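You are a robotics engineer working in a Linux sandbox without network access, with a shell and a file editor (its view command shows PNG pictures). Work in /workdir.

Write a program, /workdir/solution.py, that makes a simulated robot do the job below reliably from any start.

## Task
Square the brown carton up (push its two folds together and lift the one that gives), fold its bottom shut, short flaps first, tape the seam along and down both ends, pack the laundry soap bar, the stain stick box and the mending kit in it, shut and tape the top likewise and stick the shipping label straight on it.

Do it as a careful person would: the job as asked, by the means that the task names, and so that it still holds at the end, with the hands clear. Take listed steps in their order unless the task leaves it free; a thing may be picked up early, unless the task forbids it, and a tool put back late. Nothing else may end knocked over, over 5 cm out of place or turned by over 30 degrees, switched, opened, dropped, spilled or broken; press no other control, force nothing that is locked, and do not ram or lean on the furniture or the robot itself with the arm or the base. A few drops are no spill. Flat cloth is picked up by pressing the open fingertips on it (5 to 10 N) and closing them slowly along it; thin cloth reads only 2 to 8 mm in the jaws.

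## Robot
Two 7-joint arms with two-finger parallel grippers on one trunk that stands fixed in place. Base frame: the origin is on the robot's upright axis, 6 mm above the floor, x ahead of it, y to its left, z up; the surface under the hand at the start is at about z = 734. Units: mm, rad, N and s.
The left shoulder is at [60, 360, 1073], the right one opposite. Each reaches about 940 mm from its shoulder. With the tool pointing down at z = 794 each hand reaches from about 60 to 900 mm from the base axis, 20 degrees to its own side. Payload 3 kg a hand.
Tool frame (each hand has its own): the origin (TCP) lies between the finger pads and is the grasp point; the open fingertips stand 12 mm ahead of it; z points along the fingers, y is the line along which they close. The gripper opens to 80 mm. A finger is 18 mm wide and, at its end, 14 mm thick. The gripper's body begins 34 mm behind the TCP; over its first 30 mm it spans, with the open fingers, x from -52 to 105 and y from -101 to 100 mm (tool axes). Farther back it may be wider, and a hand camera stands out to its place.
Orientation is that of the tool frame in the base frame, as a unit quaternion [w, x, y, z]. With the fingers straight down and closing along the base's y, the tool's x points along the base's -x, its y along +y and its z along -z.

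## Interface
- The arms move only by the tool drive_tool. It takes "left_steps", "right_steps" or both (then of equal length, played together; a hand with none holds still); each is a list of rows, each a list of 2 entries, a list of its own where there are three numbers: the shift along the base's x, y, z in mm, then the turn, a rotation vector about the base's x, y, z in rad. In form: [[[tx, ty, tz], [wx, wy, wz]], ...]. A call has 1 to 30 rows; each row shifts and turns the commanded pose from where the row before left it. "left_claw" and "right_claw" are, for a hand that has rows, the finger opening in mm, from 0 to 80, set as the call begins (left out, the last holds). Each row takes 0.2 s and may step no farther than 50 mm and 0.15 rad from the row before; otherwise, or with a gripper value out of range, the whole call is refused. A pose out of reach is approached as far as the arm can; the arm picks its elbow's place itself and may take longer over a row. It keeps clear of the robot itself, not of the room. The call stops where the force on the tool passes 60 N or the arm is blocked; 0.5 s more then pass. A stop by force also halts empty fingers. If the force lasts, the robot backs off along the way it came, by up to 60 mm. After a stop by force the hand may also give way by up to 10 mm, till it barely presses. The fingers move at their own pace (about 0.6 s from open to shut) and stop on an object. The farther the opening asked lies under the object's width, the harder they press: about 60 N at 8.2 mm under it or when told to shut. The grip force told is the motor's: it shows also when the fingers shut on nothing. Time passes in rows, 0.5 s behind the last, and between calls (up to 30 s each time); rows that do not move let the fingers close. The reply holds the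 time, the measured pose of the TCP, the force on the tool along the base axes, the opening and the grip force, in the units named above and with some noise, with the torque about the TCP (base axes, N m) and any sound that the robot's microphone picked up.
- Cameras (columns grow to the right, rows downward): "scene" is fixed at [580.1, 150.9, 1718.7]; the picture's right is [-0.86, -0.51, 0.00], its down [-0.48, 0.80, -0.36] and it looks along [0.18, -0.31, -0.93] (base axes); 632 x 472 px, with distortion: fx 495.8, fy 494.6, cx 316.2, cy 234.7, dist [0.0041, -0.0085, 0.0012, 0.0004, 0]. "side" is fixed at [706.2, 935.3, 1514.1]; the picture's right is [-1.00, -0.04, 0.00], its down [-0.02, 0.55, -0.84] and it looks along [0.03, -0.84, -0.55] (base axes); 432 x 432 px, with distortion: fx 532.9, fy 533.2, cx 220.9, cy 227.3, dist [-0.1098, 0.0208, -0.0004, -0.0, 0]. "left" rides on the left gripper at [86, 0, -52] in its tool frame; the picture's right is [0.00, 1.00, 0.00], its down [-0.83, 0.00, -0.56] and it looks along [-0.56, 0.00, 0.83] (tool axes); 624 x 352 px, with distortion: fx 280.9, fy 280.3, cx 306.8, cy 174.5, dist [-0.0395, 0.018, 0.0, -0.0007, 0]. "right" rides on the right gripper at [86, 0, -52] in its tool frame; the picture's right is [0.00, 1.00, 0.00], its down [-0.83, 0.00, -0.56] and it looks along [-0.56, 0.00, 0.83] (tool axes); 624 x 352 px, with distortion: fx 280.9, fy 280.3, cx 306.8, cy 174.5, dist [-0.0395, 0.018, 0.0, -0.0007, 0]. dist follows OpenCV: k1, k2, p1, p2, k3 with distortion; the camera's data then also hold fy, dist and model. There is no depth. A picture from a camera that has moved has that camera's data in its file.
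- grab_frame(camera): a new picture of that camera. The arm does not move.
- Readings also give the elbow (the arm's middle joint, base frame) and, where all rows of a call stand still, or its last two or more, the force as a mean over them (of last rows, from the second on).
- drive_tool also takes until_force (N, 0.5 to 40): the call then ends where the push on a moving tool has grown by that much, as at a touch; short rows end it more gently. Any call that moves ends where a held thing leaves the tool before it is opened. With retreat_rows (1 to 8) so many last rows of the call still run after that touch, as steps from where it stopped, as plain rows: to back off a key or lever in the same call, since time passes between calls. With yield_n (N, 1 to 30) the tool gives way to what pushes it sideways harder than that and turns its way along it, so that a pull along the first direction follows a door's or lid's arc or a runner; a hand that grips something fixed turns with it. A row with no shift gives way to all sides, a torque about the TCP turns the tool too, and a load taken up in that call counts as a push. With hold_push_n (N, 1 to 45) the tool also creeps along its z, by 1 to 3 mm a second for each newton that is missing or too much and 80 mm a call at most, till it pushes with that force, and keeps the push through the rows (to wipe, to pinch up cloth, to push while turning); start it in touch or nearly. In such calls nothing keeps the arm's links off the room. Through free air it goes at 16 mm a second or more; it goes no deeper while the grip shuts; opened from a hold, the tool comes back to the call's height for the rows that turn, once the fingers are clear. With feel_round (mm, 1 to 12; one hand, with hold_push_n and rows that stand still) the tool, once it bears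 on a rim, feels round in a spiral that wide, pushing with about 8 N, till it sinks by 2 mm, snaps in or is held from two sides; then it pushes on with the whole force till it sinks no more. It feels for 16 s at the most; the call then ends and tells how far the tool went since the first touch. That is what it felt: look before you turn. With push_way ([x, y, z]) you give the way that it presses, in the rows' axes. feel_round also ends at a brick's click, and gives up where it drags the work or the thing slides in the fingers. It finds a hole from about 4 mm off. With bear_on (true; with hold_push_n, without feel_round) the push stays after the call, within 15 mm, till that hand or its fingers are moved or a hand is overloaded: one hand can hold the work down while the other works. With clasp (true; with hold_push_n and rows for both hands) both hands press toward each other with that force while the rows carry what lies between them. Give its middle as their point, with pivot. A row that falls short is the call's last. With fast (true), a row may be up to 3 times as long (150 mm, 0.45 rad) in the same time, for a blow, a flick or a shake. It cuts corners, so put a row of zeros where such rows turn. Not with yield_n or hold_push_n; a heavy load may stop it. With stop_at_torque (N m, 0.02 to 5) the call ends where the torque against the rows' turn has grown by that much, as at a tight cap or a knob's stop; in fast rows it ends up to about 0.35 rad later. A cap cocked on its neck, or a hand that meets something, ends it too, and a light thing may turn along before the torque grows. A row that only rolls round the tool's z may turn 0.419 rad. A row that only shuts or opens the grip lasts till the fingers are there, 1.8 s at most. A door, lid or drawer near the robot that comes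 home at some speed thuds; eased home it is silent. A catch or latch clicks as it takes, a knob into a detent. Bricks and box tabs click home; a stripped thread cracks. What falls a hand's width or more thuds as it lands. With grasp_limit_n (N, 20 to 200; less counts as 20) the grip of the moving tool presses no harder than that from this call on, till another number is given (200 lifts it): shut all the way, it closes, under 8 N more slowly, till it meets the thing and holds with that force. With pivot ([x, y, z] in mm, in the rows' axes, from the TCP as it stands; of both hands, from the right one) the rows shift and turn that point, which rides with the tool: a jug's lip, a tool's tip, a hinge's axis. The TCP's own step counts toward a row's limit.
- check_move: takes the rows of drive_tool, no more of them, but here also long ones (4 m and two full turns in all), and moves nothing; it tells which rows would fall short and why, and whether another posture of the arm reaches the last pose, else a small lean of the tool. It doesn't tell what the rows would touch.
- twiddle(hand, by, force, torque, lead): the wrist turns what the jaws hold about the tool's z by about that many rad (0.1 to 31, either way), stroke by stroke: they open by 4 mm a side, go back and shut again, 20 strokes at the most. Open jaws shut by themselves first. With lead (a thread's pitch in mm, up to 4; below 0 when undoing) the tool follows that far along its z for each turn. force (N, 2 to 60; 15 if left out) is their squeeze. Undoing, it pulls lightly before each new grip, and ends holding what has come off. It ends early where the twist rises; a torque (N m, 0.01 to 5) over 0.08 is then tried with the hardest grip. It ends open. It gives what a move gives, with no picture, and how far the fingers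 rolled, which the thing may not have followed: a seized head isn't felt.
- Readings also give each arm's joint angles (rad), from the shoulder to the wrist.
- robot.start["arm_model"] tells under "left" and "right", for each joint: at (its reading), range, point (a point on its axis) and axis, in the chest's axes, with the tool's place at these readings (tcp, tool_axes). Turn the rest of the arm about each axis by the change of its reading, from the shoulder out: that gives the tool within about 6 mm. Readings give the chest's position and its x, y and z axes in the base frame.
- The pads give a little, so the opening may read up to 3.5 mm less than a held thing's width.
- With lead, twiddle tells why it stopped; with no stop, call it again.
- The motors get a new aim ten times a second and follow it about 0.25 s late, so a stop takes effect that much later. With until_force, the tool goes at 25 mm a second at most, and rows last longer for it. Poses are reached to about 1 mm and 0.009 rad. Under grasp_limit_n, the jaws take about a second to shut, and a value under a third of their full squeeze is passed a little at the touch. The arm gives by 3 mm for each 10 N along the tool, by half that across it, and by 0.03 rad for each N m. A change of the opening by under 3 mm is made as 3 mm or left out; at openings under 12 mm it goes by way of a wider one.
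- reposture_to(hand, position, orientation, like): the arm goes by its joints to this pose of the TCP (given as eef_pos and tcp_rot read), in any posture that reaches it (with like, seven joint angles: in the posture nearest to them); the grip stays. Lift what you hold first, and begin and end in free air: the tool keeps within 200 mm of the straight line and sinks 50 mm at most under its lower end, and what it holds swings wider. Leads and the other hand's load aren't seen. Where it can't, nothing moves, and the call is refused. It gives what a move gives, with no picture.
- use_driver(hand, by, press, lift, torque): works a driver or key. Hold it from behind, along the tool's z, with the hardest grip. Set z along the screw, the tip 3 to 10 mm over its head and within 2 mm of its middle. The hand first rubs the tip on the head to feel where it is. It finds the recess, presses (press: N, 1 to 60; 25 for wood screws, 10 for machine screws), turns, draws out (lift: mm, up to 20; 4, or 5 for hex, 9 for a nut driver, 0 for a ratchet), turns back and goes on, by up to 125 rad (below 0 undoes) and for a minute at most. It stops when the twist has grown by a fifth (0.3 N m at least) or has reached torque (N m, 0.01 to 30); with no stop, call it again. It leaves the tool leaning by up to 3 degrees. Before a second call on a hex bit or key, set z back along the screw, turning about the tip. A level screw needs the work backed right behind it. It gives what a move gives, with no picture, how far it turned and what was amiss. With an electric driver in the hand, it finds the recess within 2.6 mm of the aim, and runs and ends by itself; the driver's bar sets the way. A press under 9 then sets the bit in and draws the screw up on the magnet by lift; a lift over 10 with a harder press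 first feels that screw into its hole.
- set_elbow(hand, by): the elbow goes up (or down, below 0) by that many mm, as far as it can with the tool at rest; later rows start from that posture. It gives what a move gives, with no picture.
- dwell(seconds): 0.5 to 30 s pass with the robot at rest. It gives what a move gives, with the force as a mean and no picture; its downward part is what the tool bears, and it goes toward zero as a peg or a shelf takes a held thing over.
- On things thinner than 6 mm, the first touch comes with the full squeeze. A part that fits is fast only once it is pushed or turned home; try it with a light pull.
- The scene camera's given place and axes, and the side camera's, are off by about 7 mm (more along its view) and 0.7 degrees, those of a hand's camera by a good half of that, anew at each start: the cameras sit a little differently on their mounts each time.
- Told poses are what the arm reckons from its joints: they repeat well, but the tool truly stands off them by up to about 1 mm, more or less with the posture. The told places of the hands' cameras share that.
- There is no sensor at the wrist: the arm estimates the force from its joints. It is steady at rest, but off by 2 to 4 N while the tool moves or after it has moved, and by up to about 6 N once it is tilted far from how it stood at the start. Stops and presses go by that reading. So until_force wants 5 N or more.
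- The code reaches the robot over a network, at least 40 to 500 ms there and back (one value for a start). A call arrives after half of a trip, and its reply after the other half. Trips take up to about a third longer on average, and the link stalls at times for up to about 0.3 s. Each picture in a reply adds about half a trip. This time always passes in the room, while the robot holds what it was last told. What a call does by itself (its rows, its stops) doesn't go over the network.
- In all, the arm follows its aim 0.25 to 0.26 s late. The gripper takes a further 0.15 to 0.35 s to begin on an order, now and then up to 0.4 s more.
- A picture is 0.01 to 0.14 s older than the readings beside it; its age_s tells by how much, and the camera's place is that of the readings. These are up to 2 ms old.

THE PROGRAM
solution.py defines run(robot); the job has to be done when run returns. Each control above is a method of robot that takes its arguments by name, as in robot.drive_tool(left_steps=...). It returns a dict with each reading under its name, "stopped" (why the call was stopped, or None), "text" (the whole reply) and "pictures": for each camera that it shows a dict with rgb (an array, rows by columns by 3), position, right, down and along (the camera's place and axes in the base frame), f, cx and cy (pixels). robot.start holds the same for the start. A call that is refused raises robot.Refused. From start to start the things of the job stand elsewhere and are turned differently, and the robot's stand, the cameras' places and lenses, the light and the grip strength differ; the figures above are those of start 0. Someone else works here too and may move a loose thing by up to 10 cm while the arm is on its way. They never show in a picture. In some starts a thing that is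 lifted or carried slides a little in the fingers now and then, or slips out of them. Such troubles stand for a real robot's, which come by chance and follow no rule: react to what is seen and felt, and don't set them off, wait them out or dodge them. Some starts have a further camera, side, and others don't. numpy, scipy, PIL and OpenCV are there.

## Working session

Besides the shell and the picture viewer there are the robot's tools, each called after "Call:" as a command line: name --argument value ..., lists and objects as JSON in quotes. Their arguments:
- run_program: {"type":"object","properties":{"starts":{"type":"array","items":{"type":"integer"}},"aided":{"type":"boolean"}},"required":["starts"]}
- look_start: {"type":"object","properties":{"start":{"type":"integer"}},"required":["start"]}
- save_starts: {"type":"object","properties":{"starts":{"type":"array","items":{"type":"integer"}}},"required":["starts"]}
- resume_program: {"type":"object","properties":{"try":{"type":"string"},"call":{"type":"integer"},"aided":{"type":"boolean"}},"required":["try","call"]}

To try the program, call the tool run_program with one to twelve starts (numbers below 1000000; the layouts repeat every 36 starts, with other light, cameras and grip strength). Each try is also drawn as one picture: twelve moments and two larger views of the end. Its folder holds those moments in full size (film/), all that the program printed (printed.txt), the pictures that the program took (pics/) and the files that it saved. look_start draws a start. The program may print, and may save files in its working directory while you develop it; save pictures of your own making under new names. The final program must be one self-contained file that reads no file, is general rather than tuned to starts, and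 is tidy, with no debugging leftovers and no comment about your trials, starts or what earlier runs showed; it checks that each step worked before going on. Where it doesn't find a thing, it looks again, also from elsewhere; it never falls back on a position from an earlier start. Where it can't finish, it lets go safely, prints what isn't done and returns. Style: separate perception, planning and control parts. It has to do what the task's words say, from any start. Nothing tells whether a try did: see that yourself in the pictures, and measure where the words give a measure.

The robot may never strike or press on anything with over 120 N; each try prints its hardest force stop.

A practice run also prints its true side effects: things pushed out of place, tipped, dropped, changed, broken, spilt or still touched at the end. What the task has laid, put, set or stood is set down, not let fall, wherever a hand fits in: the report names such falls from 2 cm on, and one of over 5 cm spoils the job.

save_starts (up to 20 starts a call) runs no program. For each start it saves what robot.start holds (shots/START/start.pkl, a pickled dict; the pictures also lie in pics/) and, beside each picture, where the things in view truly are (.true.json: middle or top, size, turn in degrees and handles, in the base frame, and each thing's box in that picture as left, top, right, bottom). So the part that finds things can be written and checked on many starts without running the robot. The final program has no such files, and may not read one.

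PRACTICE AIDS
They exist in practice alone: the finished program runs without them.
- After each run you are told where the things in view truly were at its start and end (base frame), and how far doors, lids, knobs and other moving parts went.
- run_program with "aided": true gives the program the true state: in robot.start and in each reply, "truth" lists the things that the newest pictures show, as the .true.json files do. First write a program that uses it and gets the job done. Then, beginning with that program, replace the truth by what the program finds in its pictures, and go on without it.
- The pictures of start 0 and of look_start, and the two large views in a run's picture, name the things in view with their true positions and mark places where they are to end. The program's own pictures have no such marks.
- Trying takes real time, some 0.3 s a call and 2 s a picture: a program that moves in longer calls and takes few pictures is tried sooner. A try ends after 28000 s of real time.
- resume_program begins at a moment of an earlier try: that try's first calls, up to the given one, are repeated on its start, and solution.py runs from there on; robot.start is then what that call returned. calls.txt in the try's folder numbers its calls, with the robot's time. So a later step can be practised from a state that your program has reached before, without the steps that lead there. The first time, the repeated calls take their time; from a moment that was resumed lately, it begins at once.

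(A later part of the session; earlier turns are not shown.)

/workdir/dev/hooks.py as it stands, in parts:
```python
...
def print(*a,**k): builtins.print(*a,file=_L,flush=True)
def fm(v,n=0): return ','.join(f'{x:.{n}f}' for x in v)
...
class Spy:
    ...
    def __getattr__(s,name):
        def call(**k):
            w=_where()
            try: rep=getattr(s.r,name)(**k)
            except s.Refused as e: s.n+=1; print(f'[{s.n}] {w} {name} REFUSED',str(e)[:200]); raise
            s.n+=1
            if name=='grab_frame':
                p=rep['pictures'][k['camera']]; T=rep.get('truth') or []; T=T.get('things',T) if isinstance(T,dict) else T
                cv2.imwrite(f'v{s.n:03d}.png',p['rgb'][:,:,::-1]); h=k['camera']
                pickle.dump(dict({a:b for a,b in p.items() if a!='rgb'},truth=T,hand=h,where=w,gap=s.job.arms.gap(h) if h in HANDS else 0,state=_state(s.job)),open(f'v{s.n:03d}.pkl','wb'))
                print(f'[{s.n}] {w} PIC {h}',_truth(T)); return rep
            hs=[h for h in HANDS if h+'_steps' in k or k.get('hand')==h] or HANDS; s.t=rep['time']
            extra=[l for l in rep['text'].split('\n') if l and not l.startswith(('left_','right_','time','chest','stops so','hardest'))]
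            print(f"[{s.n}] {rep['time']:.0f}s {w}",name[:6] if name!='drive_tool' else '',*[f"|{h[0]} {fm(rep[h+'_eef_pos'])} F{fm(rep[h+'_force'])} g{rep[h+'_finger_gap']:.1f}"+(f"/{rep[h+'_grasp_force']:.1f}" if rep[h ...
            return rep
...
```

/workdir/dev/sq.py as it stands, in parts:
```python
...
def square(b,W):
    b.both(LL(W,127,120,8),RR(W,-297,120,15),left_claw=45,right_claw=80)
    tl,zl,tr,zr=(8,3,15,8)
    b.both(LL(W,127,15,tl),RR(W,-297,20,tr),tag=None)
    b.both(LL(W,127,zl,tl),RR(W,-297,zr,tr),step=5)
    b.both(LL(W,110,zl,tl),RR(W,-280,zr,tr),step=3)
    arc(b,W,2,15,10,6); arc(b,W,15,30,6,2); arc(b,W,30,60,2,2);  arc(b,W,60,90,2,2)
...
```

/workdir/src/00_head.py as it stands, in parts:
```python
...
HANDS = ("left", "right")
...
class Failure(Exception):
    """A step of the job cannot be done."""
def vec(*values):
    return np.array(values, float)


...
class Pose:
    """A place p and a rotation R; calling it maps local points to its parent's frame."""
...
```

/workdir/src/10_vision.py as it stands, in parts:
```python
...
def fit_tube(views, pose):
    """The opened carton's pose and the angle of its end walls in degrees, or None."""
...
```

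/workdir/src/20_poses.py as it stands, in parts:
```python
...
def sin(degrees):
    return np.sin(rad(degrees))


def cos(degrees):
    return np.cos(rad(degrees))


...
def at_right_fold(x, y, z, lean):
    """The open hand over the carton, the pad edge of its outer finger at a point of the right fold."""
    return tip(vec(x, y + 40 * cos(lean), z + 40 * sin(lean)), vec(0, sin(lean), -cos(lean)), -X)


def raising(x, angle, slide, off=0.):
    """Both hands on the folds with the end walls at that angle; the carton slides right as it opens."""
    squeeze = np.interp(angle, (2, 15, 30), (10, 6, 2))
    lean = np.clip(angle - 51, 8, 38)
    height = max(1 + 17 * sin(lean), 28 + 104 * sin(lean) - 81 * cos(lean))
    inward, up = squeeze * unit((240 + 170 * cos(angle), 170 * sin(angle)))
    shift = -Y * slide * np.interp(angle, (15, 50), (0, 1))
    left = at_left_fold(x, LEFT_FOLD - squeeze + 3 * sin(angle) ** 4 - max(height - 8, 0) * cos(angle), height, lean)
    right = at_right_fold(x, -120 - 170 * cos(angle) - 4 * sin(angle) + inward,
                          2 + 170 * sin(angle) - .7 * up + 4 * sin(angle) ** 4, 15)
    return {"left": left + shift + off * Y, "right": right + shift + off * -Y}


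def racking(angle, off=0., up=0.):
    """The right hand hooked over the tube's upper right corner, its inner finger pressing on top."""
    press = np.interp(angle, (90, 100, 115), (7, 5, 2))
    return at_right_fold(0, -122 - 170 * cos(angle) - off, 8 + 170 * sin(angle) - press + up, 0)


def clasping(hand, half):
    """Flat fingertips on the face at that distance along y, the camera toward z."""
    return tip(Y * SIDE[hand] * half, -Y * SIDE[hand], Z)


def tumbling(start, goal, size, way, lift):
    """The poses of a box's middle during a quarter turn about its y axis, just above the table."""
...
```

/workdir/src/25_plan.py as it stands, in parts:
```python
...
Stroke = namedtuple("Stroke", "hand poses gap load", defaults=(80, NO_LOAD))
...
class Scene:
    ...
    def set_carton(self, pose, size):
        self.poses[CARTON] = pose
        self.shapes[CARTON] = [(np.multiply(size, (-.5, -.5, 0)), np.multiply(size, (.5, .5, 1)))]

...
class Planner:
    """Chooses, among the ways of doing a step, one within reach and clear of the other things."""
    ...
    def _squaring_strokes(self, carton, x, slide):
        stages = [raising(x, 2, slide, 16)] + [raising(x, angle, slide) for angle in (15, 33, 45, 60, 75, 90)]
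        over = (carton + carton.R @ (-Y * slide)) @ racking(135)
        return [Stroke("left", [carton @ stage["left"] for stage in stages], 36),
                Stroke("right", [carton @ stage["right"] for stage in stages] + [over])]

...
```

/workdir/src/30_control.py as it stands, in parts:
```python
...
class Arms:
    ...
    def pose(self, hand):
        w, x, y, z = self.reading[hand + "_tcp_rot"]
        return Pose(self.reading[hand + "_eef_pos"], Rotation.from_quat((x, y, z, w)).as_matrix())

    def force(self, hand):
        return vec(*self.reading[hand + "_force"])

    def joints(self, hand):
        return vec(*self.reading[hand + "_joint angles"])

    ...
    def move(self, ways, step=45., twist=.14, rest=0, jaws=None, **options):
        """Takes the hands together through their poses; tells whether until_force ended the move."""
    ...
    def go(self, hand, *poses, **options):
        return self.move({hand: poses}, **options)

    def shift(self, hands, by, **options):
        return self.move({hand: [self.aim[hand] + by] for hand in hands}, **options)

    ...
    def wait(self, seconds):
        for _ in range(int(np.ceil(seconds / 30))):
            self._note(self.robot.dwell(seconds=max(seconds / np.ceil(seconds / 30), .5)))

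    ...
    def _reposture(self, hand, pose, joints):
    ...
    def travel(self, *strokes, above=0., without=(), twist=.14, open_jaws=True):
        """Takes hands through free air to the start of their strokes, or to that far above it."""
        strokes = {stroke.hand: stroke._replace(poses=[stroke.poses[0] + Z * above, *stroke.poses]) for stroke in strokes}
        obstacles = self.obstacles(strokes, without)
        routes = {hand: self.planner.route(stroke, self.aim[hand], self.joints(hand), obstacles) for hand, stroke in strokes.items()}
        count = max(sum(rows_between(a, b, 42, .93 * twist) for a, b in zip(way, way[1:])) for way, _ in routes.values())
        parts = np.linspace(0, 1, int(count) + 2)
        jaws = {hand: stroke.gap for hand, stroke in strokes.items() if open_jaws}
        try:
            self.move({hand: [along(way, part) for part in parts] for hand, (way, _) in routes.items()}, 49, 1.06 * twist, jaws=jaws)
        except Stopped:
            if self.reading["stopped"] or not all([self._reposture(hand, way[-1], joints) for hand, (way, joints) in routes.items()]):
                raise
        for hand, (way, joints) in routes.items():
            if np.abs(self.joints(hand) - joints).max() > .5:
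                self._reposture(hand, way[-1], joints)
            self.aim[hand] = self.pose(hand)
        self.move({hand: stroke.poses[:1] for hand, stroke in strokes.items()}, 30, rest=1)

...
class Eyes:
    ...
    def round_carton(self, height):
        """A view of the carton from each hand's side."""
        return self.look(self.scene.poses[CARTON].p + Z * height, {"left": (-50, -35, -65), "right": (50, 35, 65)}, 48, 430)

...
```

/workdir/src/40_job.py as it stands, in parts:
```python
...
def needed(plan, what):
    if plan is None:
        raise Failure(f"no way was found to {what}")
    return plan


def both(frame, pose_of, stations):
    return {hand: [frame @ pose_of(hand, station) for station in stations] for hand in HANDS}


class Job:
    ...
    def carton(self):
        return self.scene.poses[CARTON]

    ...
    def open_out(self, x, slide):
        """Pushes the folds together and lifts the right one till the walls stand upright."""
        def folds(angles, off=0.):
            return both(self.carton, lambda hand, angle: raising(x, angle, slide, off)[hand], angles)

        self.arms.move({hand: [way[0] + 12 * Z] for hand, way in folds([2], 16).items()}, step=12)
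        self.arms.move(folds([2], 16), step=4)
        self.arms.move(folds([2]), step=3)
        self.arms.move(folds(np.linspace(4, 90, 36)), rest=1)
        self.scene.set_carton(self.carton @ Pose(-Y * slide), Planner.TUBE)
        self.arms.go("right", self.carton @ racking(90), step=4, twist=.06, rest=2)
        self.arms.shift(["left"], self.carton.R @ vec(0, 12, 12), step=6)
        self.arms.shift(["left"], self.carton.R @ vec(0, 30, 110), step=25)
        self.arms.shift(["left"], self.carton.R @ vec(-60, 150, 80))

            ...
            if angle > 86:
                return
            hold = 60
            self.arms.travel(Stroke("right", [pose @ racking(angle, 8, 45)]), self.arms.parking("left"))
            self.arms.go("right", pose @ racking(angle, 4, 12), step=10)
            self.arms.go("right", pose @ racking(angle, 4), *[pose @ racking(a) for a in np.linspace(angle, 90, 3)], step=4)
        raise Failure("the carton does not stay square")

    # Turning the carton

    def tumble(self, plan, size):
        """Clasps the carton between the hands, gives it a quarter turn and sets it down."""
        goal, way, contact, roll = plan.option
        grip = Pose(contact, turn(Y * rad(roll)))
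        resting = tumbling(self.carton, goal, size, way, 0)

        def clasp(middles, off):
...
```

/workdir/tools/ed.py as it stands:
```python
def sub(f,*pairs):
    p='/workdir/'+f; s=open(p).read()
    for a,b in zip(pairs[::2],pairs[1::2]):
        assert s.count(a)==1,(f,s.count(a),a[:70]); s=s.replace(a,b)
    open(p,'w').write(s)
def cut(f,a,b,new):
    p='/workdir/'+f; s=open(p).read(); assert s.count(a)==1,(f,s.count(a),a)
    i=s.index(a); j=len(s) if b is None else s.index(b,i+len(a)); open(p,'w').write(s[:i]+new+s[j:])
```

```bash
cd /workdir && PYTHONPATH=tools python3 - <<'E'
from ed import *
sub('dev/hooks.py',"'stops so','hardest'))]","'stops so','hardest')) and 'joints allow' not in l]")
E
grep -v "^$" runs/034_start5/log.txt | sed -n '/STEP 1/,$p' | cut -c1-210 | sed 's/left joints allow.*//; s/right joints allow.*//' | head -45; ls dev; grep -n "RR(" dev/e*.py | head -12
```

```text
=== STEP 1 square the carton up call 22 real 31s cpu 9s
[23] 40s travel<square_up  |l 668,31,868 F-2,-1,-1 g35.8 q0.2,0.7,0.3,1.7,-0.1,0.7,-1.0 |r 692,-365,884 F-0,-0,0 g79.9 q-0.0,0.5,-0.0,1.9,0.4,0.8,-0.4 
[24] 41s travel<square_up  |l 668,31,868 F-2,-1,-1 g35.8 q0.2,0.7,0.3,1.7,-0.1,0.7,-1.0 |r 690,-367,883 F1,0,0 g79.9 q-0.0,0.5,-0.0,1.9,0.4,0.8,-0.4 
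[25] snap<square_up PIC left carto:677,-107,746/-87 soap:543,58,761/34 stick:539,174,762/-4 kit:695,101,758/112 label:794,155,819/-87 bw=178 lw=2 rw=2
[26] snap<square_up PIC right carto:677,-107,746/-87 soap:543,58,761/34 stick:539,174,762/-4 kit:695,101,758/112 label:794,155,819/-87 bw=178 lw=2 rw=2
     track carton -> 675.4,-107.0,3.1 
     track laundry soap bar -> 540.4,59.1,33.6 
[27] 44s open_out<square_up  |l 668,30,770 F0,-0,0 g35.8 q0.2,0.9,0.3,1.6,-0.2,0.6,-1.0 |r 689,-367,785 F1,-1,0 g79.9 q-0.0,0.7,-0.0,1.8,0.4,0.7,-0.4 
[28] 45s open_out<square_up  |l 668,30,758 F-1,-1,-1 g35.8 q0.2,0.9,0.3,1.6,-0.2,0.6,-1.0 |r 689,-368,774 F-1,1,0 g79.9 q-0.1,0.7,0.0,1.8,0.4,0.7,-0.5 
[29] 47s open_out<square_up  |l 671,22,757 F-1,15,1 g35.8 q0.2,0.9,0.3,1.6,-0.2,0.6,-1.0 |r 689,-361,774 F0,-17,0 g80.1 q-0.0,0.7,-0.0,1.8,0.4,0.6,-0.4 
[30] 54s open_out<square_up  |l 675,-102,759 F-2,-0,-2 g35.8 q0.3,1.1,0.5,1.4,-0.1,0.5,-1.0 |r 690,-367,935 F-1,-3,-2 g79.9 q-0.0,0.4,-0.0,1.9,0.3,0.9,-0.3 
[31] 56s open_out<square_up  |l 676,-101,776 F1,-1,-2 g35.8 q0.0,1.2,0.7,1.5,-0.0,0.4,-1.2 |r 687,-324,941 F1,-3,-1 g79.9 q0.0,0.4,-0.0,1.9,0.3,0.9,-0.3 
[32] 58s open_out<square_up  |r 688,-320,939 F-4,-4,21 g79.7 q0.1,0.4,-0.1,1.9,0.1,0.8,-0.0 
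[33] 59s open_out<square_up  |l 674,-90,788 F-1,-1,-0 g35.8 q0.0,1.1,0.7,1.5,-0.0,0.4,-1.2 
[34] 61s open_out<square_up  |l 672,-59,898 F-1,-3,-1 g35.8 q-0.1,0.9,0.8,1.7,0.0,0.5,-1.2 
[35] 62s open_out<square_up  |l 606,87,978 F-1,-1,-1 g35.8 q-0.8,0.5,1.2,2.2,0.3,0.5,-1.4 
[36] 66s set_creases<square_up  |r 680,-199,882 F-0,-2,-1 g79.9 q0.3,0.5,-0.0,1.9,0.0,0.8,0.2 
[37] 72s wait<set_creases dwell |l 606,87,978 F-1,-1,0 g35.8 |r 680,-199,882 F-0,-2,-0 g79.9
[38] 77s set_creases<square_up  |r 690,-404,909 F0,1,-0 g79.9 q0.0,0.4,-0.1,1.9,0.1,0.8,-0.2 
[39] 79s set_creases<square_up  |r 691,-419,970 F0,-2,-1 g79.9 q0.0,0.4,-0.1,1.9,0.1,0.9,-0.2 
[40] 82s travel<look  |l 558,-86,1103 F-0,-0,-2 g79.9 q0.1,0.4,0.8,1.6,-0.3,1.1,0.0 |r 556,-386,1102 F0,-1,-1 g79.9 q0.0,-0.2,-0.1,2.3,0.1,1.0,-1.0 
[41] 83s travel<look  |l 556,-88,1105 F-1,-0,-1 g79.9 q0.1,0.4,0.8,1.6,-0.3,1.1,0.0 |r 556,-387,1105 F0,0,-1 g79.9 q0.0,-0.2,-0.1,2.2,0.1,1.0,-1.0 
[42] snap<look PIC left carto:681,-218,746/-86 soap:543,58,761/34 stick:539,174,762/-4 kit:695,101,758/112 label:794,155,819/-87 bw=148 lw=32 rw=32
[43] snap<look PIC right carto:681,-218,746/-86 soap:543,58,761/34 stick:539,174,762/-4 kit:695,101,758/112 label:794,155,819/-87 bw=148 lw=32 rw=32
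     fit_tube -> (679.8,-218.6,4.5 30.82) 
[44] 88s travel<set_creases  |l 379,459,1075 F0,-1,-1 g79.9 q-0.4,-0.7,0.1,2.7,0.0,1.1,-0.3 |r 698,-454,890 F-1,-0,2 g79.9 q0.0,0.5,-0.2,1.8,0.1,0.8,-0.3 
[45] 89s travel<set_creases  |l 380,460,1075 F-0,-2,-1 g79.9 q-0.4,-0.7,0.1,2.7,0.0,1.1,-0.3 |r 698,-454,890 F-1,-1,0 g79.9 q0.0,0.5,-0.2,1.8,0.1,0.8,-0.3 
[46] 90s set_creases<square_up  |r 697,-450,858 F-0,-2,0 g79.9 q0.0,0.6,-0.2,1.9,0.1,0.7,-0.3 
[47] 97s set_creases<square_up  |r 692,-369,911 F-1,-1,0 g79.9 q0.1,0.4,-0.2,1.9,0.1,0.8,-0.2 
[48] 101s set_creases<square_up  |r 687,-301,929 F0,-2,-0 g79.9 q0.2,0.4,-0.1,1.9,0.1,0.8,-0.0 
[49] 105s set_creases<square_up  |r 676,-181,884 F-0,-1,1 g79.9 q0.4,0.5,-0.1,1.9,0.1,0.8,0.2 
[50] 136s wait<set_creases dwell |l 380,460,1075 F0,-2,-2 g79.9 |r 676,-181,884 F-0,-1,1 g79.9
[51] 166s wait<set_creases dwell |l 380,460,1075 F0,-2,-2 g79.9 |r 676,-181,884 F-0,-1,1 g79.9
[52] 172s set_creases<square_up  |r 692,-386,912 F-1,-0,0 g79.9 q0.1,0.4,-0.2,1.9,0.1,0.8,-0.2 
[53] 173s set_creases<square_up  |r 693,-400,972 F-0,0,-0 g79.9 q0.1,0.4,-0.2,1.9,0.1,0.9,-0.2 
[54] 178s travel<look  |l 553,-68,1104 F1,-1,-1 g79.9 q0.1,0.3,0.7,1.7,-0.2,1.1,-0.1 |r 554,-368,1105 F1,-1,0 g79.9 q0.1,-0.2,-0.1,2.3,0.1,1.0,-1.0 
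[55] 180s travel<look  |l 554,-70,1104 F0,-1,-1 g79.9 q0.1,0.3,0.7,1.7,-0.2,1.1,-0.0 |r 554,-368,1104 F1,-1,1 g79.9 q0.1,-0.2,-0.1,2.3,0.1,1.0,-1.0 
[56] snap<look PIC left carto:681,-216,746/-87 soap:543,58,761/34 stick:539,174,762/-4 kit:695,101,758/112 label:794,155,819/-87 bw=152 lw=28 rw=28
[57] snap<look PIC right carto:681,-216,746/-87 soap:543,58,761/34 stick:539,174,762/-4 kit:695,101,758/112 label:794,155,819/-87 bw=152 lw=28 rw=28
     fit_tube -> (679.2,-216.0,4.3 27.95) 
[58] 184s travel<set_creases  |l 381,459,1075 F-0,0,0 g79.9 q-0.3,-0.7,-0.0,2.7,-0.0,1.1,-0.3 |r 697,-455,906 F-1,1,1 g79.9 q0.1,0.5,-0.2,1.8,0.2,0.8,-0.3 
[59] 185s travel<set_creases  |l 380,460,1075 F-0,-0,1 g79.9 q-0.3,-0.7,-0.0,2.7,-0.0,1.1,-0.3 |r 697,-455,882 F0,-0,0 g79.9 q0.1,0.5,-0.2,1.8,0.2,0.8,-0.3 
[60] 187s set_creases<square_up  |r 697,-452,851 F1,-1,2 g79.9 q0.1,0.6,-0.2,1.8,0.2,0.7,-0.3 
[61] 193s set_creases<square_up  |r 691,-374,908 F-1,-1,-0 g79.9 q0.2,0.5,-0.2,1.9,0.1,0.8,-0.2 
[62] 198s set_creases<square_up  |r 685,-298,930 F0,-2,-1 g79.9 q0.3,0.4,-0.2,1.9,0.1,0.8,-0.0 
bkin.py
e1.py
e10.py
e11.py
e12.py
e13.py
e14.py
e2.py
e3.py
e4.py
e5.py
e6.py
e7.py
e8.py
e9.py
hooks.py
kin.py
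layouts.pkl
lib0.py
sq.py
trace.txt
why.py
```

```bash
cd /workdir && grep -l "122-170" dev/*.py runs/*/*.py 2>/dev/null | head; grep -n -B3 -A8 "122-170" dev/*.py | cut -c1-220 | head -50; ls runs/034_start5 | head -30; for r in runs/00[5-9]* runs/01[0-2]*; do echo $r $(wc -l < $r/calls.txt); done
```

```text
runs/010_start2/solution.py
runs/011_start2/solution.py
runs/012_start2/solution.py
calls.txt
film
film.png
log.txt
pics
printed.txt
solution.py
state0.pkl
state1.pkl
v003.pkl
v003.png
v004.pkl
v004.png
v007.pkl
v007.png
v008.pkl
v008.png
v011.pkl
v011.png
v012.pkl
v012.png
v022.pkl
v022.png
v025.pkl
v025.png
v026.pkl
v026.png
v042.pkl
v042.png
v043.pkl
runs/005_start2 23
runs/006_start2 14
runs/007_start2 26
runs/008_start2 45
runs/009_start2 47
runs/010_start2 44
runs/011_start2 39
runs/012_start2 65
```

```bash
cd /workdir && sed -n '/^def run/,$p' runs/012_start2/solution.py | cut -c1-220; head -40 runs/012_start2/log.txt 2>/dev/null | cut -c1-200 || head -40 runs/012_start2/printed.txt | cut -c1-200
```

```text
def run(robot):
    logto(); b=Bot(robot); W=Fr(A(602,-132,733),rz(rad(6))); angles(b)
    def at(a,dz): return RR(W,-122-170*np.cos(rad(a)),8+170*np.sin(rad(a))+dz,0)
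    def sweep(a0,a1,dz): b.path(right=[at(t,dz) for t in np.linspace(a0,a1,int(abs(a1-a0)/3)+2)[1:]],hold=2); angles(b)
    b.cmd['right']=at(130,-2)
    sweep(130,135,-2)
    b.rel('right',Z*80,step=5); angles(b)
    b.go('left',*W.tip((-230,60,200),(1,-.15,-.7),x=(0,0,-1)),claw=0); b.pic('left')
    W=cframe(b); a=b.T['brown carton left wall']['now']
    b.go('right',*at(a,10)); b.go('right',*at(a,-6),step=3); sweep(a,90,-6); b.rel('right',Z*20,step=3); angles(b); b.rel('right',-Z*20,step=3); W=cframe(b)
    # left bottom flap, hinge x=-47,y=122
    def fl(a,r=70):
        a=rad(a); d=A(-np.cos(a),-np.sin(a),0); n=A(-np.sin(a),np.cos(a),0)
        return W.tip(A(-47,122,85)+r*d+10*n*np.cos(a)**2+2*n,(1,-.15,-.25),x=(0,0,-1))
    b.go('left',*W.tip((-200,150,160),(1,-.15,-.5),x=(0,0,-1)),claw=0)
    b.go('left',*W.tip((-170,145,85),(1,-.15,-.25),x=(0,0,-1)))
    b.go('left',*fl(-10)); b.pic('left','s0')
    for amax in (45,90,120):
        b.path(left=[fl(a) for a in range(0,amax+1,5)],hold=2); b.pic('left'); angles(b)
        b.path(left=[fl(a) for a in range(amax,-11,-5)],hold=2); angles(b)
    b.pic('left','s1')
    b.path(left=[fl(a) for a in range(0,amax+1,5)],hold=2); angles(b)
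    b.r.dwell(seconds=30)
    b.path(left=[fl(a) for a in range(amax,-11,-5)],hold=2); angles(b)
    b.path(left=[fl(a) for a in range(0,amax+1,5)],hold=2); angles(b)
    b.rel('right',W.d(0,-80,30),step=5); b.pic('left','s2'); angles(b)
    b.rel('left',W.d(-120,0,0),step=5); b.pic('left','s3'); angles(b)
      [603.0, -141.0, 735.0] -83.0 0 bw=50 lw=130 rw=130
[1]  t=75.7 |r 598,-94,872 e -0.1,-0.1,1.0 F 0.6,-2.5,5.9 g80 
      [603.0, -141.0, 735.0] -83.0 0 bw=45 lw=135 rw=135
[2]  t=79.4 |r 598,-94,952 e -0.4,0.0,0.5 F -0.3,0.6,-0.1 g80 
      [602.0, -141.0, 735.0] -83.0 0 bw=101 lw=79 rw=79
[3]  t=81.0 |l 358,-96,941 e 0.5,0.4,0.9 F -1.2,0.8,-0.4 g23 
[5]  t=82.6 |r 615,-257,930 e -1.2,-0.5,0.9 F 0.5,0.7,2.1 g80 
[6]  t=84.4 |r 616,-257,915 e -0.4,-0.8,1.8 F 1.0,-0.6,3.4 g80 
[7]  t=86.1 |r 612,-223,918 e 0.0,-0.3,1.0 F 0.5,-3.0,2.0 g80 
      [600.0, -118.0, 735.0] -83.0 0 bw=107 lw=73 rw=73
[8]  t=88.1 |r 612,-223,937 e -0.1,-0.3,0.4 F -0.6,-0.9,0.4 g80 
      [600.0, -118.0, 735.0] -83.0 0 bw=107 lw=73 rw=73
[9]  t=90.0 |r 612,-223,918 e 0.2,-0.4,0.6 F -0.3,0.5,1.1 g80 
[10]  t=91.9 |l 372,6,899 e 0.0,-0.9,0.7 F -1.6,0.4,0.5 g0 
   SHORT left [-25.    1.5  65.7]
[11]  t=93.5 |l 377,7,887 e 0.0,0.0,0.0 F -0.9,-0.4,-1.1 g0 
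   SHORT left [-53.9  -4.7  44.3]
[12]  t=94.4 |l 404,8,865 e 0.0,0.0,0.0 F -2.3,1.8,-1.7 g0 
   SHORT left [-74.4  61.7  44.3]
[14]  t=95.3 |l 404,8,865 e 0.0,0.0,0.0 F -2.1,1.8,-1.7 g0 
      [600.0, -118.0, 735.0] -83.0 0 bw=107 lw=73 rw=73
   SHORT left [-52.1  -4.7  43.9]
[16]  t=96.1 |l 405,8,865 e 0.0,0.0,0.0 F -1.9,0.2,-0.4 g0 
      [600.0, -118.0, 735.0] -83.0 0 bw=107 lw=73 rw=73
   SHORT left [-128.1   80.2   43.9]
[17]  t=96.9 |l 405,8,865 e 0.0,0.0,0.0 F -2.1,0.2,-0.6 g0 
      [600.0, -118.0, 735.0] -83.0 0 bw=107 lw=73 rw=73
   SHORT left [-52.2  -4.8  43.9]
[19]  t=97.7 |l 405,8,865 e 0.0,0.0,0.0 F -2.1,0.2,-0.7 g0 
      [600.0, -118.0, 735.0] -83.0 0 bw=107 lw=73 rw=73
   SHORT left [-160.1   69.1   43.9]
[20]  t=98.5 |l 405,8,865 e 0.0,0.0,0.0 F -1.9,0.2,-0.6 g0 
      [600.0, -118.0, 735.0] -83.0 0 bw=107 lw=73 rw=73
   SHORT left [-51.2   1.1  43.9]
   SHORT left [-51.2   1.1  43.6]
[23]  t=100.5 |l 406,14,864 e 0.0,0.0,0.0 F -0.7,0.5,-0.8 g0 
      [600.0, -118.0, 735.0] -83.0 0 bw=107 lw=73 rw=73
   SHORT left [-159.1   74.9   43.6]
[25]  t=101.3 |l 406,14,864 e 0.0,0.0,0.0 F -0.6,0.5,-0.8 g0 
      [600.0, -118.0, 735.0] -83.0 0 bw=107 lw=73 rw=73
```

```bash
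cd /workdir && cat >> dev/hooks.py <<'E'
def dbg(job,cam='scene'):
    rep=job.arms.robot.grab_frame(camera=cam); T=rep.get('truth') or []; T=T.get('things',T) if isinstance(T,dict) else T
    print('      F',*[f"{h[0]} {fm(job.arms.pose(h).p-job.arms.aim[h].p,1)} F{fm(job.arms.force(h))}" for h in HANDS])
    return {t['name']:t for t in T}
E
cat > dev/x1.py <<'E'
def _oo(self,x,slide):
    def folds(angles, off=0.):
        return both(self.carton, lambda hand, angle: raising(x, angle, slide, off)[hand], angles)
    self.arms.move({hand: [way[0] + 12 * Z] for hand, way in folds([2], 16).items()}, step=12)
    self.arms.move(folds([2], 16), step=4)
    self.arms.move(folds([2]), step=3)
    for a in np.array_split(np.linspace(4, 90, 36),6):
        self.arms.move(folds(a), rest=1); dbg(self)
    self.scene.set_carton(self.carton @ Pose(-Y * slide), Planner.TUBE)
    self.arms.go("right", self.carton @ racking(90), step=4, twist=.06, rest=2); dbg(self)
    self.arms.shift(["left"], self.carton.R @ vec(0, 12, 12), step=6); dbg(self,'right')
    self.arms.shift(["left"], self.carton.R @ vec(0, 30, 110), step=25); dbg(self)
    self.arms.shift(["left"], self.carton.R @ vec(-60, 150, 80))
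    for a in range(95,116,5):
        self.arms.go("right", self.carton @ racking(a),step=10,rest=2); dbg(self)
    raise Failure('x')
Job.open_out=_oo
E
./build from=034:1 extra=dev/x1.py
```

```text
resume 034_start5 call 22
```

Call:
resume_program --try "034_start5" --call 22 --aided true

```text
start 5: the program ran to its end; ended at 78 s after 36 calls; force stops 0; side effects: none; picture: runs/035_start5/film.png
truly, at the start (base frame, mm): brown carton middle [677.0, -107.0, 746.0], turned -87.0 degrees; laundry soap bar middle [543.0, 58.0, 761.0], turned 34.0 degrees; brown carton inside top [633.0, -109.0, 832.0], turned -87.0 degrees; stain stick box middle [539.0, 174.0, 762.0], turned -4.0 degrees; mending kit middle [695.0, 101.0, 758.0], turned 112.0 degrees; shipping label middle [794.0, 155.0, 819.0], turned -87.0 degrees; brown carton back bottom flap middle [592.0, -281.0, 755.0], turned to 0.0 degrees (shut 90.0, open 0.0); brown carton right bottom flap middle [598.0, -316.0, 749.0], turned to -0.0 degrees (shut 90.0, open 0.0); brown carton back wall middle [686.0, -276.0, 755.0], turned to 178.0 degrees (shut 90.0, open 0.0); brown carton front bottom flap middle [583.0, -111.0, 746.0], turned to 0.0 degrees (shut 90.0, open 0.0); brown carton left bottom flap middle [586.0, -76.0, 752.0], turned to 0.0 degrees (shut 90.0, open 0.0); brown carton right wall middle [687.0, -312.0, 749.0], turned to 2.0 degrees (shut 90.0, open 0.0); brown carton left wall middle [675.0, -71.0, 752.0], turned to 2.0 degrees (shut 90.0, open 0.0); brown carton back top flap middle [779.0, -272.0, 755.0], turned to 0.0 degrees (shut 90.0, open 0.0); label feeder middle [820.0, 156.0, 781.0], turned -87.0 degrees; brown carton right top flap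 middle [777.0, -307.0, 749.0], turned to -0.0 degrees (shut 90.0, open 0.0)
truly, at the end (base frame, mm): brown carton middle [681.0, -182.0, 746.0], turned -87.0 degrees; laundry soap bar middle [543.0, 58.0, 761.0], turned 34.0 degrees; brown carton inside top [637.0, -184.0, 832.0], turned -87.0 degrees; stain stick box middle [539.0, 174.0, 762.0], turned -4.0 degrees; mending kit middle [695.0, 101.0, 758.0], turned 112.0 degrees; shipping label middle [794.0, 155.0, 819.0], turned -87.0 degrees; brown carton back wall middle [688.0, -324.0, 842.0], turned to 146.8 degrees (shut 90.0, open 0.0); brown carton back bottom flap middle [594.0, -328.0, 842.0], turned to 0.1 degrees (shut 90.0, open 0.0); brown carton back top flap middle [782.0, -319.0, 842.0], turned to 0.1 degrees (shut 90.0, open 0.0); brown carton left wall middle [679.0, -132.0, 796.0], turned to 33.2 degrees (shut 90.0, open 0.0); brown carton right wall middle [690.0, -374.0, 792.0], turned to 33.2 degrees (shut 90.0, open 0.0); brown carton left bottom flap middle [589.0, -136.0, 796.0], turned to 0.0 degrees (shut 90.0, open 0.0); brown carton left top flap middle [769.0, -128.0, 796.0], turned to 0.0 degrees (shut 90.0, open 0.0); brown carton right bottom flap middle [600.0, -378.0, 792.0], turned to -0.0 degrees (shut 90.0, open 0.0); brown carton right top flap middle [780.0, -369.0, 792.0], turned to -0.0 degrees (shut 90.0, open 0.0); brown carton front bottom flap middle [588.0, -186.0, 746.0], turned to 0.1 degrees (shut 90.0, open 0.0)
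truly, parts that move: brown carton back bottom flap turns from 90 (shut) to 0 (open) degrees: 0 at the start, 0 to 0.1 on the way, 0.1 at the end; brown carton right bottom flap turns from 90 (shut) to 0 (open) degrees: -0 at the start, -0 to -0 on the way, -0 at the end; brown carton back wall turns from 90 (shut) to 0 (open) degrees: 178 at the start, 85.1 to 178 on the way, 146.8 at the end; brown carton front bottom flap turns from 90 (shut) to 0 (open) degrees: 0 at the start, 0 to 0.1 on the way, 0.1 at the end; brown carton left bottom flap turns from 90 (shut) to 0 (open) degrees: 0 at the start, 0 to 0 on the way, 0 at the end; brown carton right wall turns from 90 (shut) to 0 (open) degrees: 2 at the start, 2 to 94.9 on the way, 33.2 at the end; brown carton left wall turns from 90 (shut) to 0 (open) degrees: 2 at the start, 2 to 94.9 on the way, 33.2 at the end; brown carton back top flap turns from 90 (shut) to 0 (open) degrees: 0 at the start, 0 to 0.1 on the way, 0.1 at the end
FAILED step 1 call 58: Failure x sim 78s real 48s
```

```bash
cd /workdir && sed 's/soap:.*label:[^ ]*//' $(./last)/log.txt | cut -c1-150 | head -60
```

```text
=== STEP 1 square the carton up call 22 real 0s cpu 0s
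[23] 41s travel<square_up  |l 668,31,868 F-1,-1,-2 g35.8 q0.2,0.7,0.3,1.7,-0.1,0.7,-1.0 |r 691,-367,884 F1,-0,-0 g79.9 q-0.0,0.5,-0.0,1.9,0.4,0.8,-0.4
[24] 43s travel<square_up  |l 667,31,868 F-1,-2,-2 g35.8 q0.2,0.7,0.3,1.7,-0.1,0.7,-1.0 |r 690,-365,884 F-1,-1,-0 g79.9 q-0.0,0.5,-0.0,1.9,0.4,0.8,-0.
[25] snap<square_up PIC left carto:677,-107,746/-87  bw=178 lw=2 rw=2
[26] snap<square_up PIC right carto:677,-107,746/-87  bw=178 lw=2 rw=2
     track carton -> 675.4,-107.3,3.2 
     track laundry soap bar -> 540.2,59.0,33.8 
[27] 46s _oo<square_up  |l 668,30,770 F-1,-1,-3 g35.8 |r 690,-367,786 F-1,1,0 g79.9
[28] 47s _oo<square_up  |l 668,29,758 F0,-0,-1 g35.8 |r 690,-367,774 F-0,-0,1 g79.9
[29] 49s _oo<square_up  |l 670,22,759 F-3,18,2 g36.0/0.5 |r 691,-361,775 F1,-19,-2 g80.1/0.5
[30] 51s _oo<square_up  |l 669,17,759 F-2,11,1 g36.0/0.9 |r 690,-359,817 F1,-11,0 g79.9
[31] dbg<_oo PIC scene carto:678,-112,746/-87  bw=163 lw=17 rw=17
      F l 0.4,4.7,0.1 F-2,11,1 r 1.1,-4.5,0.9 F1,-11,0
[32] 53s _oo<square_up  |l 672,-36,759 F-1,4,1 g35.8 |r 692,-398,856 F-0,-4,-1 g79.9
[33] dbg<_oo PIC scene carto:681,-167,747/-87  bw=150 lw=30 rw=30
      F l -0.1,1.8,0.2 F-1,4,1 r 0.7,-1.0,0.1 F-0,-4,-1
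[34] 55s _oo<square_up  |l 675,-91,758 F-1,1,-1 g35.8 |r 694,-425,891 F-0,-2,-1 g79.9
[35] dbg<_oo PIC scene carto:684,-222,746/-87  bw=135 lw=45 rw=45
      F l 0.1,1.0,-0.4 F-1,1,-1 r 0.8,-0.3,0.4 F-0,-2,-1
[36] 57s _oo<square_up  |l 676,-106,758 F-1,1,-4 g35.8 |r 693,-406,918 F1,-4,-1 g79.9
[37] dbg<_oo PIC scene carto:685,-238,746/-87  bw=120 lw=60 rw=60
      F l 0.4,0.7,-0.7 F-1,1,-4 r 0.8,0.5,-0.5 F1,-4,-1
[38] 60s _oo<square_up  |l 675,-103,759 F-1,0,-1 g35.8 |r 690,-366,935 F-0,-3,-2 g79.9
[39] dbg<_oo PIC scene carto:685,-237,749/-87  bw=104 lw=76 rw=76
      F l 0.1,0.3,-0.4 F-1,0,-1 r 0.8,0.9,-0.3 F-0,-3,-2
[40] 62s _oo<square_up  |l 675,-101,776 F-2,1,-2 g35.8 |r 688,-323,941 F0,-4,0 g79.9
[41] dbg<_oo PIC scene carto:685,-236,759/-87/t6  bw=85 lw=95 rw=95
      F l 0.3,0.4,-0.4 F-2,1,-2 r 0.6,1.0,-0.4 F0,-4,0
[42] 64s _oo<square_up  |r 690,-318,939 F-4,-4,20 g79.9
[43] dbg<_oo PIC scene carto:686,-236,757/-87/t5  bw=85 lw=95 rw=95
      F l 0.2,0.9,-2.9 F-2,3,-9 r 2.5,1.1,11.8 F-4,-4,20
[44] 66s _oo<square_up  |l 675,-90,789 F0,-2,-1 g35.8
[45] dbg<_oo PIC right carto:686,-233,746/-87  bw=95 lw=85 rw=85
      F l 0.4,-0.5,0.2 F0,-2,-1 r 1.2,1.0,4.8 F-2,-3,10
[46] 68s _oo<square_up  |l 673,-60,898 F0,-2,0 g35.8
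[47] dbg<_oo PIC scene carto:686,-233,746/-87  bw=95 lw=85 rw=85
      F l 0.1,-0.5,-0.4 F0,-2,0 r 1.2,1.0,4.8 F-2,-3,10
[48] 70s _oo<square_up  |l 605,86,978 F-2,-1,-1 g35.8
[49] 71s _oo<square_up  |r 686,-304,928 F-1,-2,1 g79.9
[50] dbg<_oo PIC scene carto:681,-182,746/-87  bw=147 lw=33 rw=33
      F l 0.9,0.3,-0.3 F-2,-1,-1 r -0.1,0.6,-0.2 F-1,-2,1
[51] 73s _oo<square_up  |r 686,-288,926 F-1,-2,-0 g79.9
[52] dbg<_oo PIC scene carto:681,-182,746/-87  bw=147 lw=33 rw=33
      F l 0.9,0.3,-0.3 F-2,-1,-1 r 0.3,1.0,-0.7 F-1,-2,-0
[53] 74s _oo<square_up  |r 685,-275,924 F-0,-2,-0 g79.9
[54] dbg<_oo PIC scene carto:681,-182,746/-87  bw=147 lw=33 rw=33
      F l 0.9,0.2,-0.4 F-2,-1,-0 r 0.4,0.4,-0.7 F-0,-2,-0
[55] 76s _oo<square_up  |r 684,-260,920 F-1,-1,-1 g79.9
[56] dbg<_oo PIC scene carto:681,-182,746/-87  bw=147 lw=33 rw=33
      F l 0.9,0.2,-0.4 F-2,-1,-0 r 0.1,0.7,-0.8 F-1,-1,-1
[57] 78s _oo<square_up  |r 683,-246,917 F1,-1,-1 g79.9
[58] dbg<_oo PIC scene carto:681,-182,746/-87  bw=147 lw=33 rw=33
      F l 0.9,0.3,-0.3 F-2,-1,-0 r 0.3,0.8,0.1 F1,-1,-1
FAILED step 1 call 58: Failure x
Traceback (most recent call last):
  File "solution.py", line 1916, in run
    print(f'=== STEP {k} {steps[k][0]} call {spy.n} real {time.time()-t0:.0f}s cpu {time.process_time():.0f}s'); steps[k][1]()
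                                                                                                                 ~~~~~~~~~~~^^
  File "solution.py", line 1526, in square_up
    self.open_out(*plan.option[1:])
```

```bash
cd /workdir && PYTHONPATH=tools python3 - <<'E'
from ed import *
sub('src/20_poses.py','''    lean = np.clip(angle - 51, 8, 38)
    height = max(1 + 17 * sin(lean), 28 + 104 * sin(lean) - 81 * cos(lean))
''','''    lean = np.clip(angle - 50, 8, 30)
    height = 1 + 17 * sin(lean)
''')
cut('src/20_poses.py','def racking(','def clasping(','''def racking(angle, off=0., up=0.):
    """The right hand hooked over the tube's upper right corner, its inner finger pressing on top."""
    press = np.interp(angle, (70, 85, 100, 115, 135), (6, 17, 17, 10, 6))
    return at_right_fold(0, -123 - 170 * cos(angle) - off, 8 + 170 * sin(angle) - press + up, 3)


def backing(x, angle, off=0.):
    """The left hand as a stop for the tube's foot, giving way to the wall that comes over it."""
    return raising(x, min(angle, 80), 0, off)["left"] + Y * np.interp(angle, (83, 100), (0, 26))


''')
sub('src/25_plan.py','''for angle in (15, 33, 45, 60, 75, 90)]
        over = (carton + carton.R @ (-Y * slide)) @ racking(135)
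        return [Stroke("left", [carton @ stage["left"] for stage in stages], 36),
                Stroke("right", [carton @ stage["right"] for stage in stages] + [over])]''','''for angle in (15, 33, 45, 60, 80)]
        tube = carton @ Pose(-Y * slide)
        return [Stroke("left", [carton @ stage["left"] for stage in stages] + [tube @ backing(x, 100)], 36),
                Stroke("right", [carton @ stage["right"] for stage in stages] + [tube @ racking(135)])]''')
sub('src/40_job.py','''                self.open_out(*plan.option[1:])
                return self.set_creases()''','''                self.open_out(*plan.option[1:])
                return self.set_creases(plan.option[1])''')
cut('src/40_job.py','        self.arms.move(folds(np.linspace(4, 90, 36))','    # Turning the carton','''        self.arms.move(folds(np.linspace(4, 80, 30)))
        self.scene.set_carton(self.carton @ Pose(-Y * slide), Planner.TUBE)

    def set_creases(self, x):
        """Racks the opened tube past square and back until it rests square."""
        arms, angle = self.arms, 80
        for hold in (60, 90, 120, 120):
            tube = self.carton
            arms.go("right", tube @ racking(angle), step=3, twist=.04)
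            if angle < 90:
                angles = np.linspace(angle, 100, 9)
                arms.move({"left": [tube @ backing(x, a) for a in angles], "right": [tube @ racking(a) for a in angles]}, step=8)
                arms.shift(["left"], tube.R @ vec(0, 55, 110), step=20)
                arms.shift(["left"], tube.R @ vec(0, 110, 60))
                arms.go("right", *[tube @ racking(a) for a in range(105, 136, 5)], step=10)
                arms.wait(hold)
                back = np.linspace(130, 90, 9)
            else:
                back = np.linspace(angle, 90 - (angle - 90) * hold / 180, 5)
            arms.go("right", *[tube @ racking(a) for a in back], step=10)
            arms.shift(["right"], 24 * Z, step=3)
            arms.shift(["right"], 50 * Z, step=25)
            pose, angle = needed(fit_tube(self.eyes.round_carton(80), tube), "see the opened carton")
            self.scene.set_carton(pose, Planner.TUBE)
            if abs(angle - 90) < hold / 20:
                return
            ways = {"left": [pose @ backing(x, angle, 14)], "right": [pose @ racking(angle, 4, 22)]}
            arms.travel(*[Stroke(hand, ways[hand], gap) for hand, gap in (("left", 36), ("right", 80))[int(angle >= 90):]], above=50)
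            if angle < 90:
                arms.go("left", *ways["left"], pose @ backing(x, angle, 2), step=6)
            arms.go("right", *ways["right"], step=10)
        raise Failure("the carton does not stay square")

''')
sub('src/30_control.py','''            if np.abs(self.joints(hand) - joints).max() > .5:
                self._reposture(hand, way[-1], joints)
            self.aim[hand] = self.pose(hand)
''','''            if np.abs(self.joints(hand) - joints).max() > .5:
                self._reposture(hand, way[-1], joints)
''')
E
./build last=2
```

```text
(no output)
```

Call:
run_program --starts '[5,4]' --aided true

```text
start 5: the program ran to its end; ended at 190 s after 68 calls; force stops 0; side effects: none; picture: runs/036_start5/film.png
truly, at the start (base frame, mm): brown carton middle [677.0, -107.0, 746.0], turned -87.0 degrees; laundry soap bar middle [543.0, 58.0, 761.0], turned 34.0 degrees; brown carton inside top [633.0, -109.0, 832.0], turned -87.0 degrees; stain stick box middle [539.0, 174.0, 762.0], turned -4.0 degrees; mending kit middle [695.0, 101.0, 758.0], turned 112.0 degrees; shipping label middle [794.0, 155.0, 819.0], turned -87.0 degrees; brown carton back bottom flap middle [592.0, -281.0, 755.0], turned to 0.0 degrees (shut 90.0, open 0.0); brown carton right bottom flap middle [598.0, -316.0, 749.0], turned to -0.0 degrees (shut 90.0, open 0.0); brown carton back wall middle [686.0, -276.0, 755.0], turned to 178.0 degrees (shut 90.0, open 0.0); brown carton front bottom flap middle [583.0, -111.0, 746.0], turned to 0.0 degrees (shut 90.0, open 0.0); brown carton left bottom flap middle [586.0, -76.0, 752.0], turned to 0.0 degrees (shut 90.0, open 0.0); brown carton right wall middle [687.0, -312.0, 749.0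], turned to 2.0 degrees (shut 90.0, open 0.0); brown carton left wall middle [675.0, -71.0, 752.0], turned to 2.0 degrees (shut 90.0, open 0.0); brown carton back top flap middle [779.0, -272.0, 755.0], turned to 0.0 degrees (shut 90.0, open 0.0); label feeder middle [820.0, 156.0, 781.0], turned -87.0 degrees; brown carton right top flap middle [777.0, -307.0, 749.0], turned to -0.0 degrees (shut 90.0, open 0.0)
truly, at the end (base frame, mm): brown carton middle [571.0, -303.0, 880.0], turned -90.0 degrees; laundry soap bar middle [543.0, 58.0, 761.0], turned 34.0 degrees; brown carton inside top [658.0, -304.0, 925.0], turned -90.0 degrees; stain stick box middle [539.0, 174.0, 762.0], turned -4.0 degrees; mending kit middle [695.0, 101.0, 758.0], turned 112.0 degrees; shipping label middle [794.0, 155.0, 819.0], turned -87.0 degrees; brown carton right bottom flap middle [657.0, -425.0, 970.0], turned to 0.0 degrees (shut 90.0, open 0.0); brown carton left bottom flap middle [659.0, -181.0, 970.0], turned to -0.0 degrees (shut 90.0, open 0.0); brown carton front bottom flap middle [571.0, -303.0, 974.0], turned to 0.0 degrees (shut 90.0, open 0.0); brown carton right wall middle [658.0, -425.0, 880.0], turned to 90.5 degrees (shut 90.0, open 0.0); brown carton left wall middle [659.0, -181.0, 880.0], turned to 90.5 degrees (shut 90.0, open 0.0); brown carton back bottom flap middle [745.0, -303.0, 974.0], turned to 0.0 degrees (shut 90.0, open 0.0); brown carton back wall middle [745.0, -303.0, 880.0], turned to 89.5 degrees (shut 90.0, open 0.0); brown carton right top flap middle [657.0, -425.0, 790.0], turned to 0.0 degrees (shut 90.0, open 0.0); brown carton left top flap middle [659.0, -181.0, 790.0], turned to -0.0 degrees (shut 90.0, open 0.0); brown carton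 front top flap middle [572.0, -303.0, 786.0], turned to 0.2 degrees (shut 90.0, open 0.0)
truly, parts that move: brown carton back bottom flap turns from 90 (shut) to 0 (open) degrees: 0 at the start, 0 to 0 on the way, 0 at the end; brown carton right bottom flap turns from 90 (shut) to 0 (open) degrees: -0 at the start, -0 to -0 on the way, 0 at the end; brown carton back wall turns from 90 (shut) to 0 (open) degrees: 178 at the start, 45 to 178 on the way, 89.5 at the end; brown carton front bottom flap turns from 90 (shut) to 0 (open) degrees: 0 at the start, 0 to 0 on the way, 0 at the end; brown carton left bottom flap turns from 90 (shut) to 0 (open) degrees: 0 at the start, 0 to 0 on the way, -0 at the end; brown carton right wall turns from 90 (shut) to 0 (open) degrees: 2 at the start, 2 to 135 on the way, 90.5 at the end; brown carton left wall turns from 90 (shut) to 0 (open) degrees: 2 at the start, 2 to 135 on the way, 90.5 at the end; brown carton back top flap turns from 90 (shut) to 0 (open) degrees: 0 at the start, 0 to 0 on the way, 0 at the end
ALL DONE sim 189s real 190s

start 4: the program ran to its end; ended at 205 s after 68 calls; force stops 0; side effects: none; picture: runs/036_start4/film.png
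truly, at the start (base frame, mm): brown carton middle [639.0, -221.0, 748.0], turned -103.0 degrees; laundry soap bar middle [577.0, -14.0, 763.0], turned 161.0 degrees; brown carton inside top [596.0, -211.0, 835.0], turned -103.0 degrees; stain stick box middle [554.0, 94.0, 764.0], turned 159.0 degrees; mending kit middle [661.0, 114.0, 760.0], turned -93.0 degrees; shipping label middle [759.0, 27.0, 822.0], turned -103.0 degrees; brown carton back bottom flap middle [510.0, -366.0, 758.0], turned to 0.0 degrees (shut 90.0, open 0.0); brown carton front bottom flap middle [548.0, -200.0, 748.0], turned to 0.0 degrees (shut 90.0, open 0.0); brown carton left bottom flap middle [559.0, -167.0, 755.0], turned to 0.0 degrees (shut 90.0, open 0.0); brown carton back wall middle [601.0, -387.0, 758.0], turned to 178.0 degrees (shut 90.0, open 0.0); brown carton right bottom flap middle [505.0, -401.0, 751.0], turned to -0.0 degrees (shut 90.0, open 0.0); brown carton left wall middle [647.0, -187.0, 755.0], turned to 2.0 degrees (shut 90.0, open 0.0); brown carton right wall middle [593.0, -421.0, 751.0], turned to 2.0 degrees (shut 90.0, open 0.0); brown carton back top flap middle [692.0, -408.0, 758.0], turned to 0.0 degrees (shut 90.0, open 0.0); brown carton front top flap middle [730.0, -242.0, 748.0], turned to 0.0 degrees (shut 90.0, open 0.0); brown carton left top flap middle [735.0, -207.0, 755.0], turned to 0.0 degrees (shut 90.0, open 0.0)
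truly, at the end (base frame, mm): brown carton middle [480.0, -414.0, 883.0], turned -90.0 degrees; laundry soap bar middle [577.0, -14.0, 763.0], turned 161.0 degrees; brown carton inside top [567.0, -414.0, 927.0], turned -90.0 degrees; stain stick box middle [554.0, 94.0, 764.0], turned 159.0 degrees; mending kit middle [661.0, 114.0, 760.0], turned -93.0 degrees; shipping label middle [759.0, 27.0, 822.0], turned -103.0 degrees; brown carton right bottom flap middle [567.0, -536.0, 973.0], turned to -0.0 degrees (shut 90.0, open 0.0); brown carton left bottom flap middle [567.0, -292.0, 973.0], turned to -0.0 degrees (shut 90.0, open 0.0); brown carton front bottom flap middle [480.0, -414.0, 977.0], turned to 0.0 degrees (shut 90.0, open 0.0); brown carton right wall middle [567.0, -536.0, 883.0], turned to 89.9 degrees (shut 90.0, open 0.0); brown carton left wall middle [567.0, -292.0, 883.0], turned to 89.9 degrees (shut 90.0, open 0.0); brown carton back bottom flap middle [654.0, -414.0, 977.0], turned to 0.0 degrees (shut 90.0, open 0.0); brown carton back wall middle [654.0, -414.0, 883.0], turned to 90.1 degrees (shut 90.0, open 0.0); brown carton right top flap middle [567.0, -536.0, 793.0], turned to -0.0 degrees (shut 90.0, open 0.0); brown carton left top flap middle [567.0, -292.0, 793.0], turned to -0.0 degrees (shut 90.0, open 0.0); brown carton front top flap middle [481.0, -414.0, 789.0], turned to 0.8 degrees (shut 90.0, open 0.0)
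truly, parts that move: brown carton back bottom flap turns from 90 (shut) to 0 (open) degrees: 0 at the start, 0 to 0 on the way, 0 at the end; brown carton front bottom flap turns from 90 (shut) to 0 (open) degrees: 0 at the start, 0 to 0 on the way, 0 at the end; brown carton left bottom flap turns from 90 (shut) to 0 (open) degrees: 0 at the start, 0 to 0 on the way, -0 at the end; brown carton back wall turns from 90 (shut) to 0 (open) degrees: 178 at the start, 45 to 178 on the way, 90.1 at the end; brown carton right bottom flap turns from 90 (shut) to 0 (open) degrees: -0 at the start, -0 to -0 on the way, -0 at the end; brown carton left wall turns from 90 (shut) to 0 (open) degrees: 2 at the start, 2 to 135 on the way, 89.9 at the end; brown carton right wall turns from 90 (shut) to 0 (open) degrees: 2 at the start, 2 to 135 on the way, 89.9 at the end; brown carton back top flap turns from 90 (shut) to 0 (open) degrees: 0 at the start, 0 to 0 on the way, 0 at the end
ALL DONE sim 204s real 194s
```

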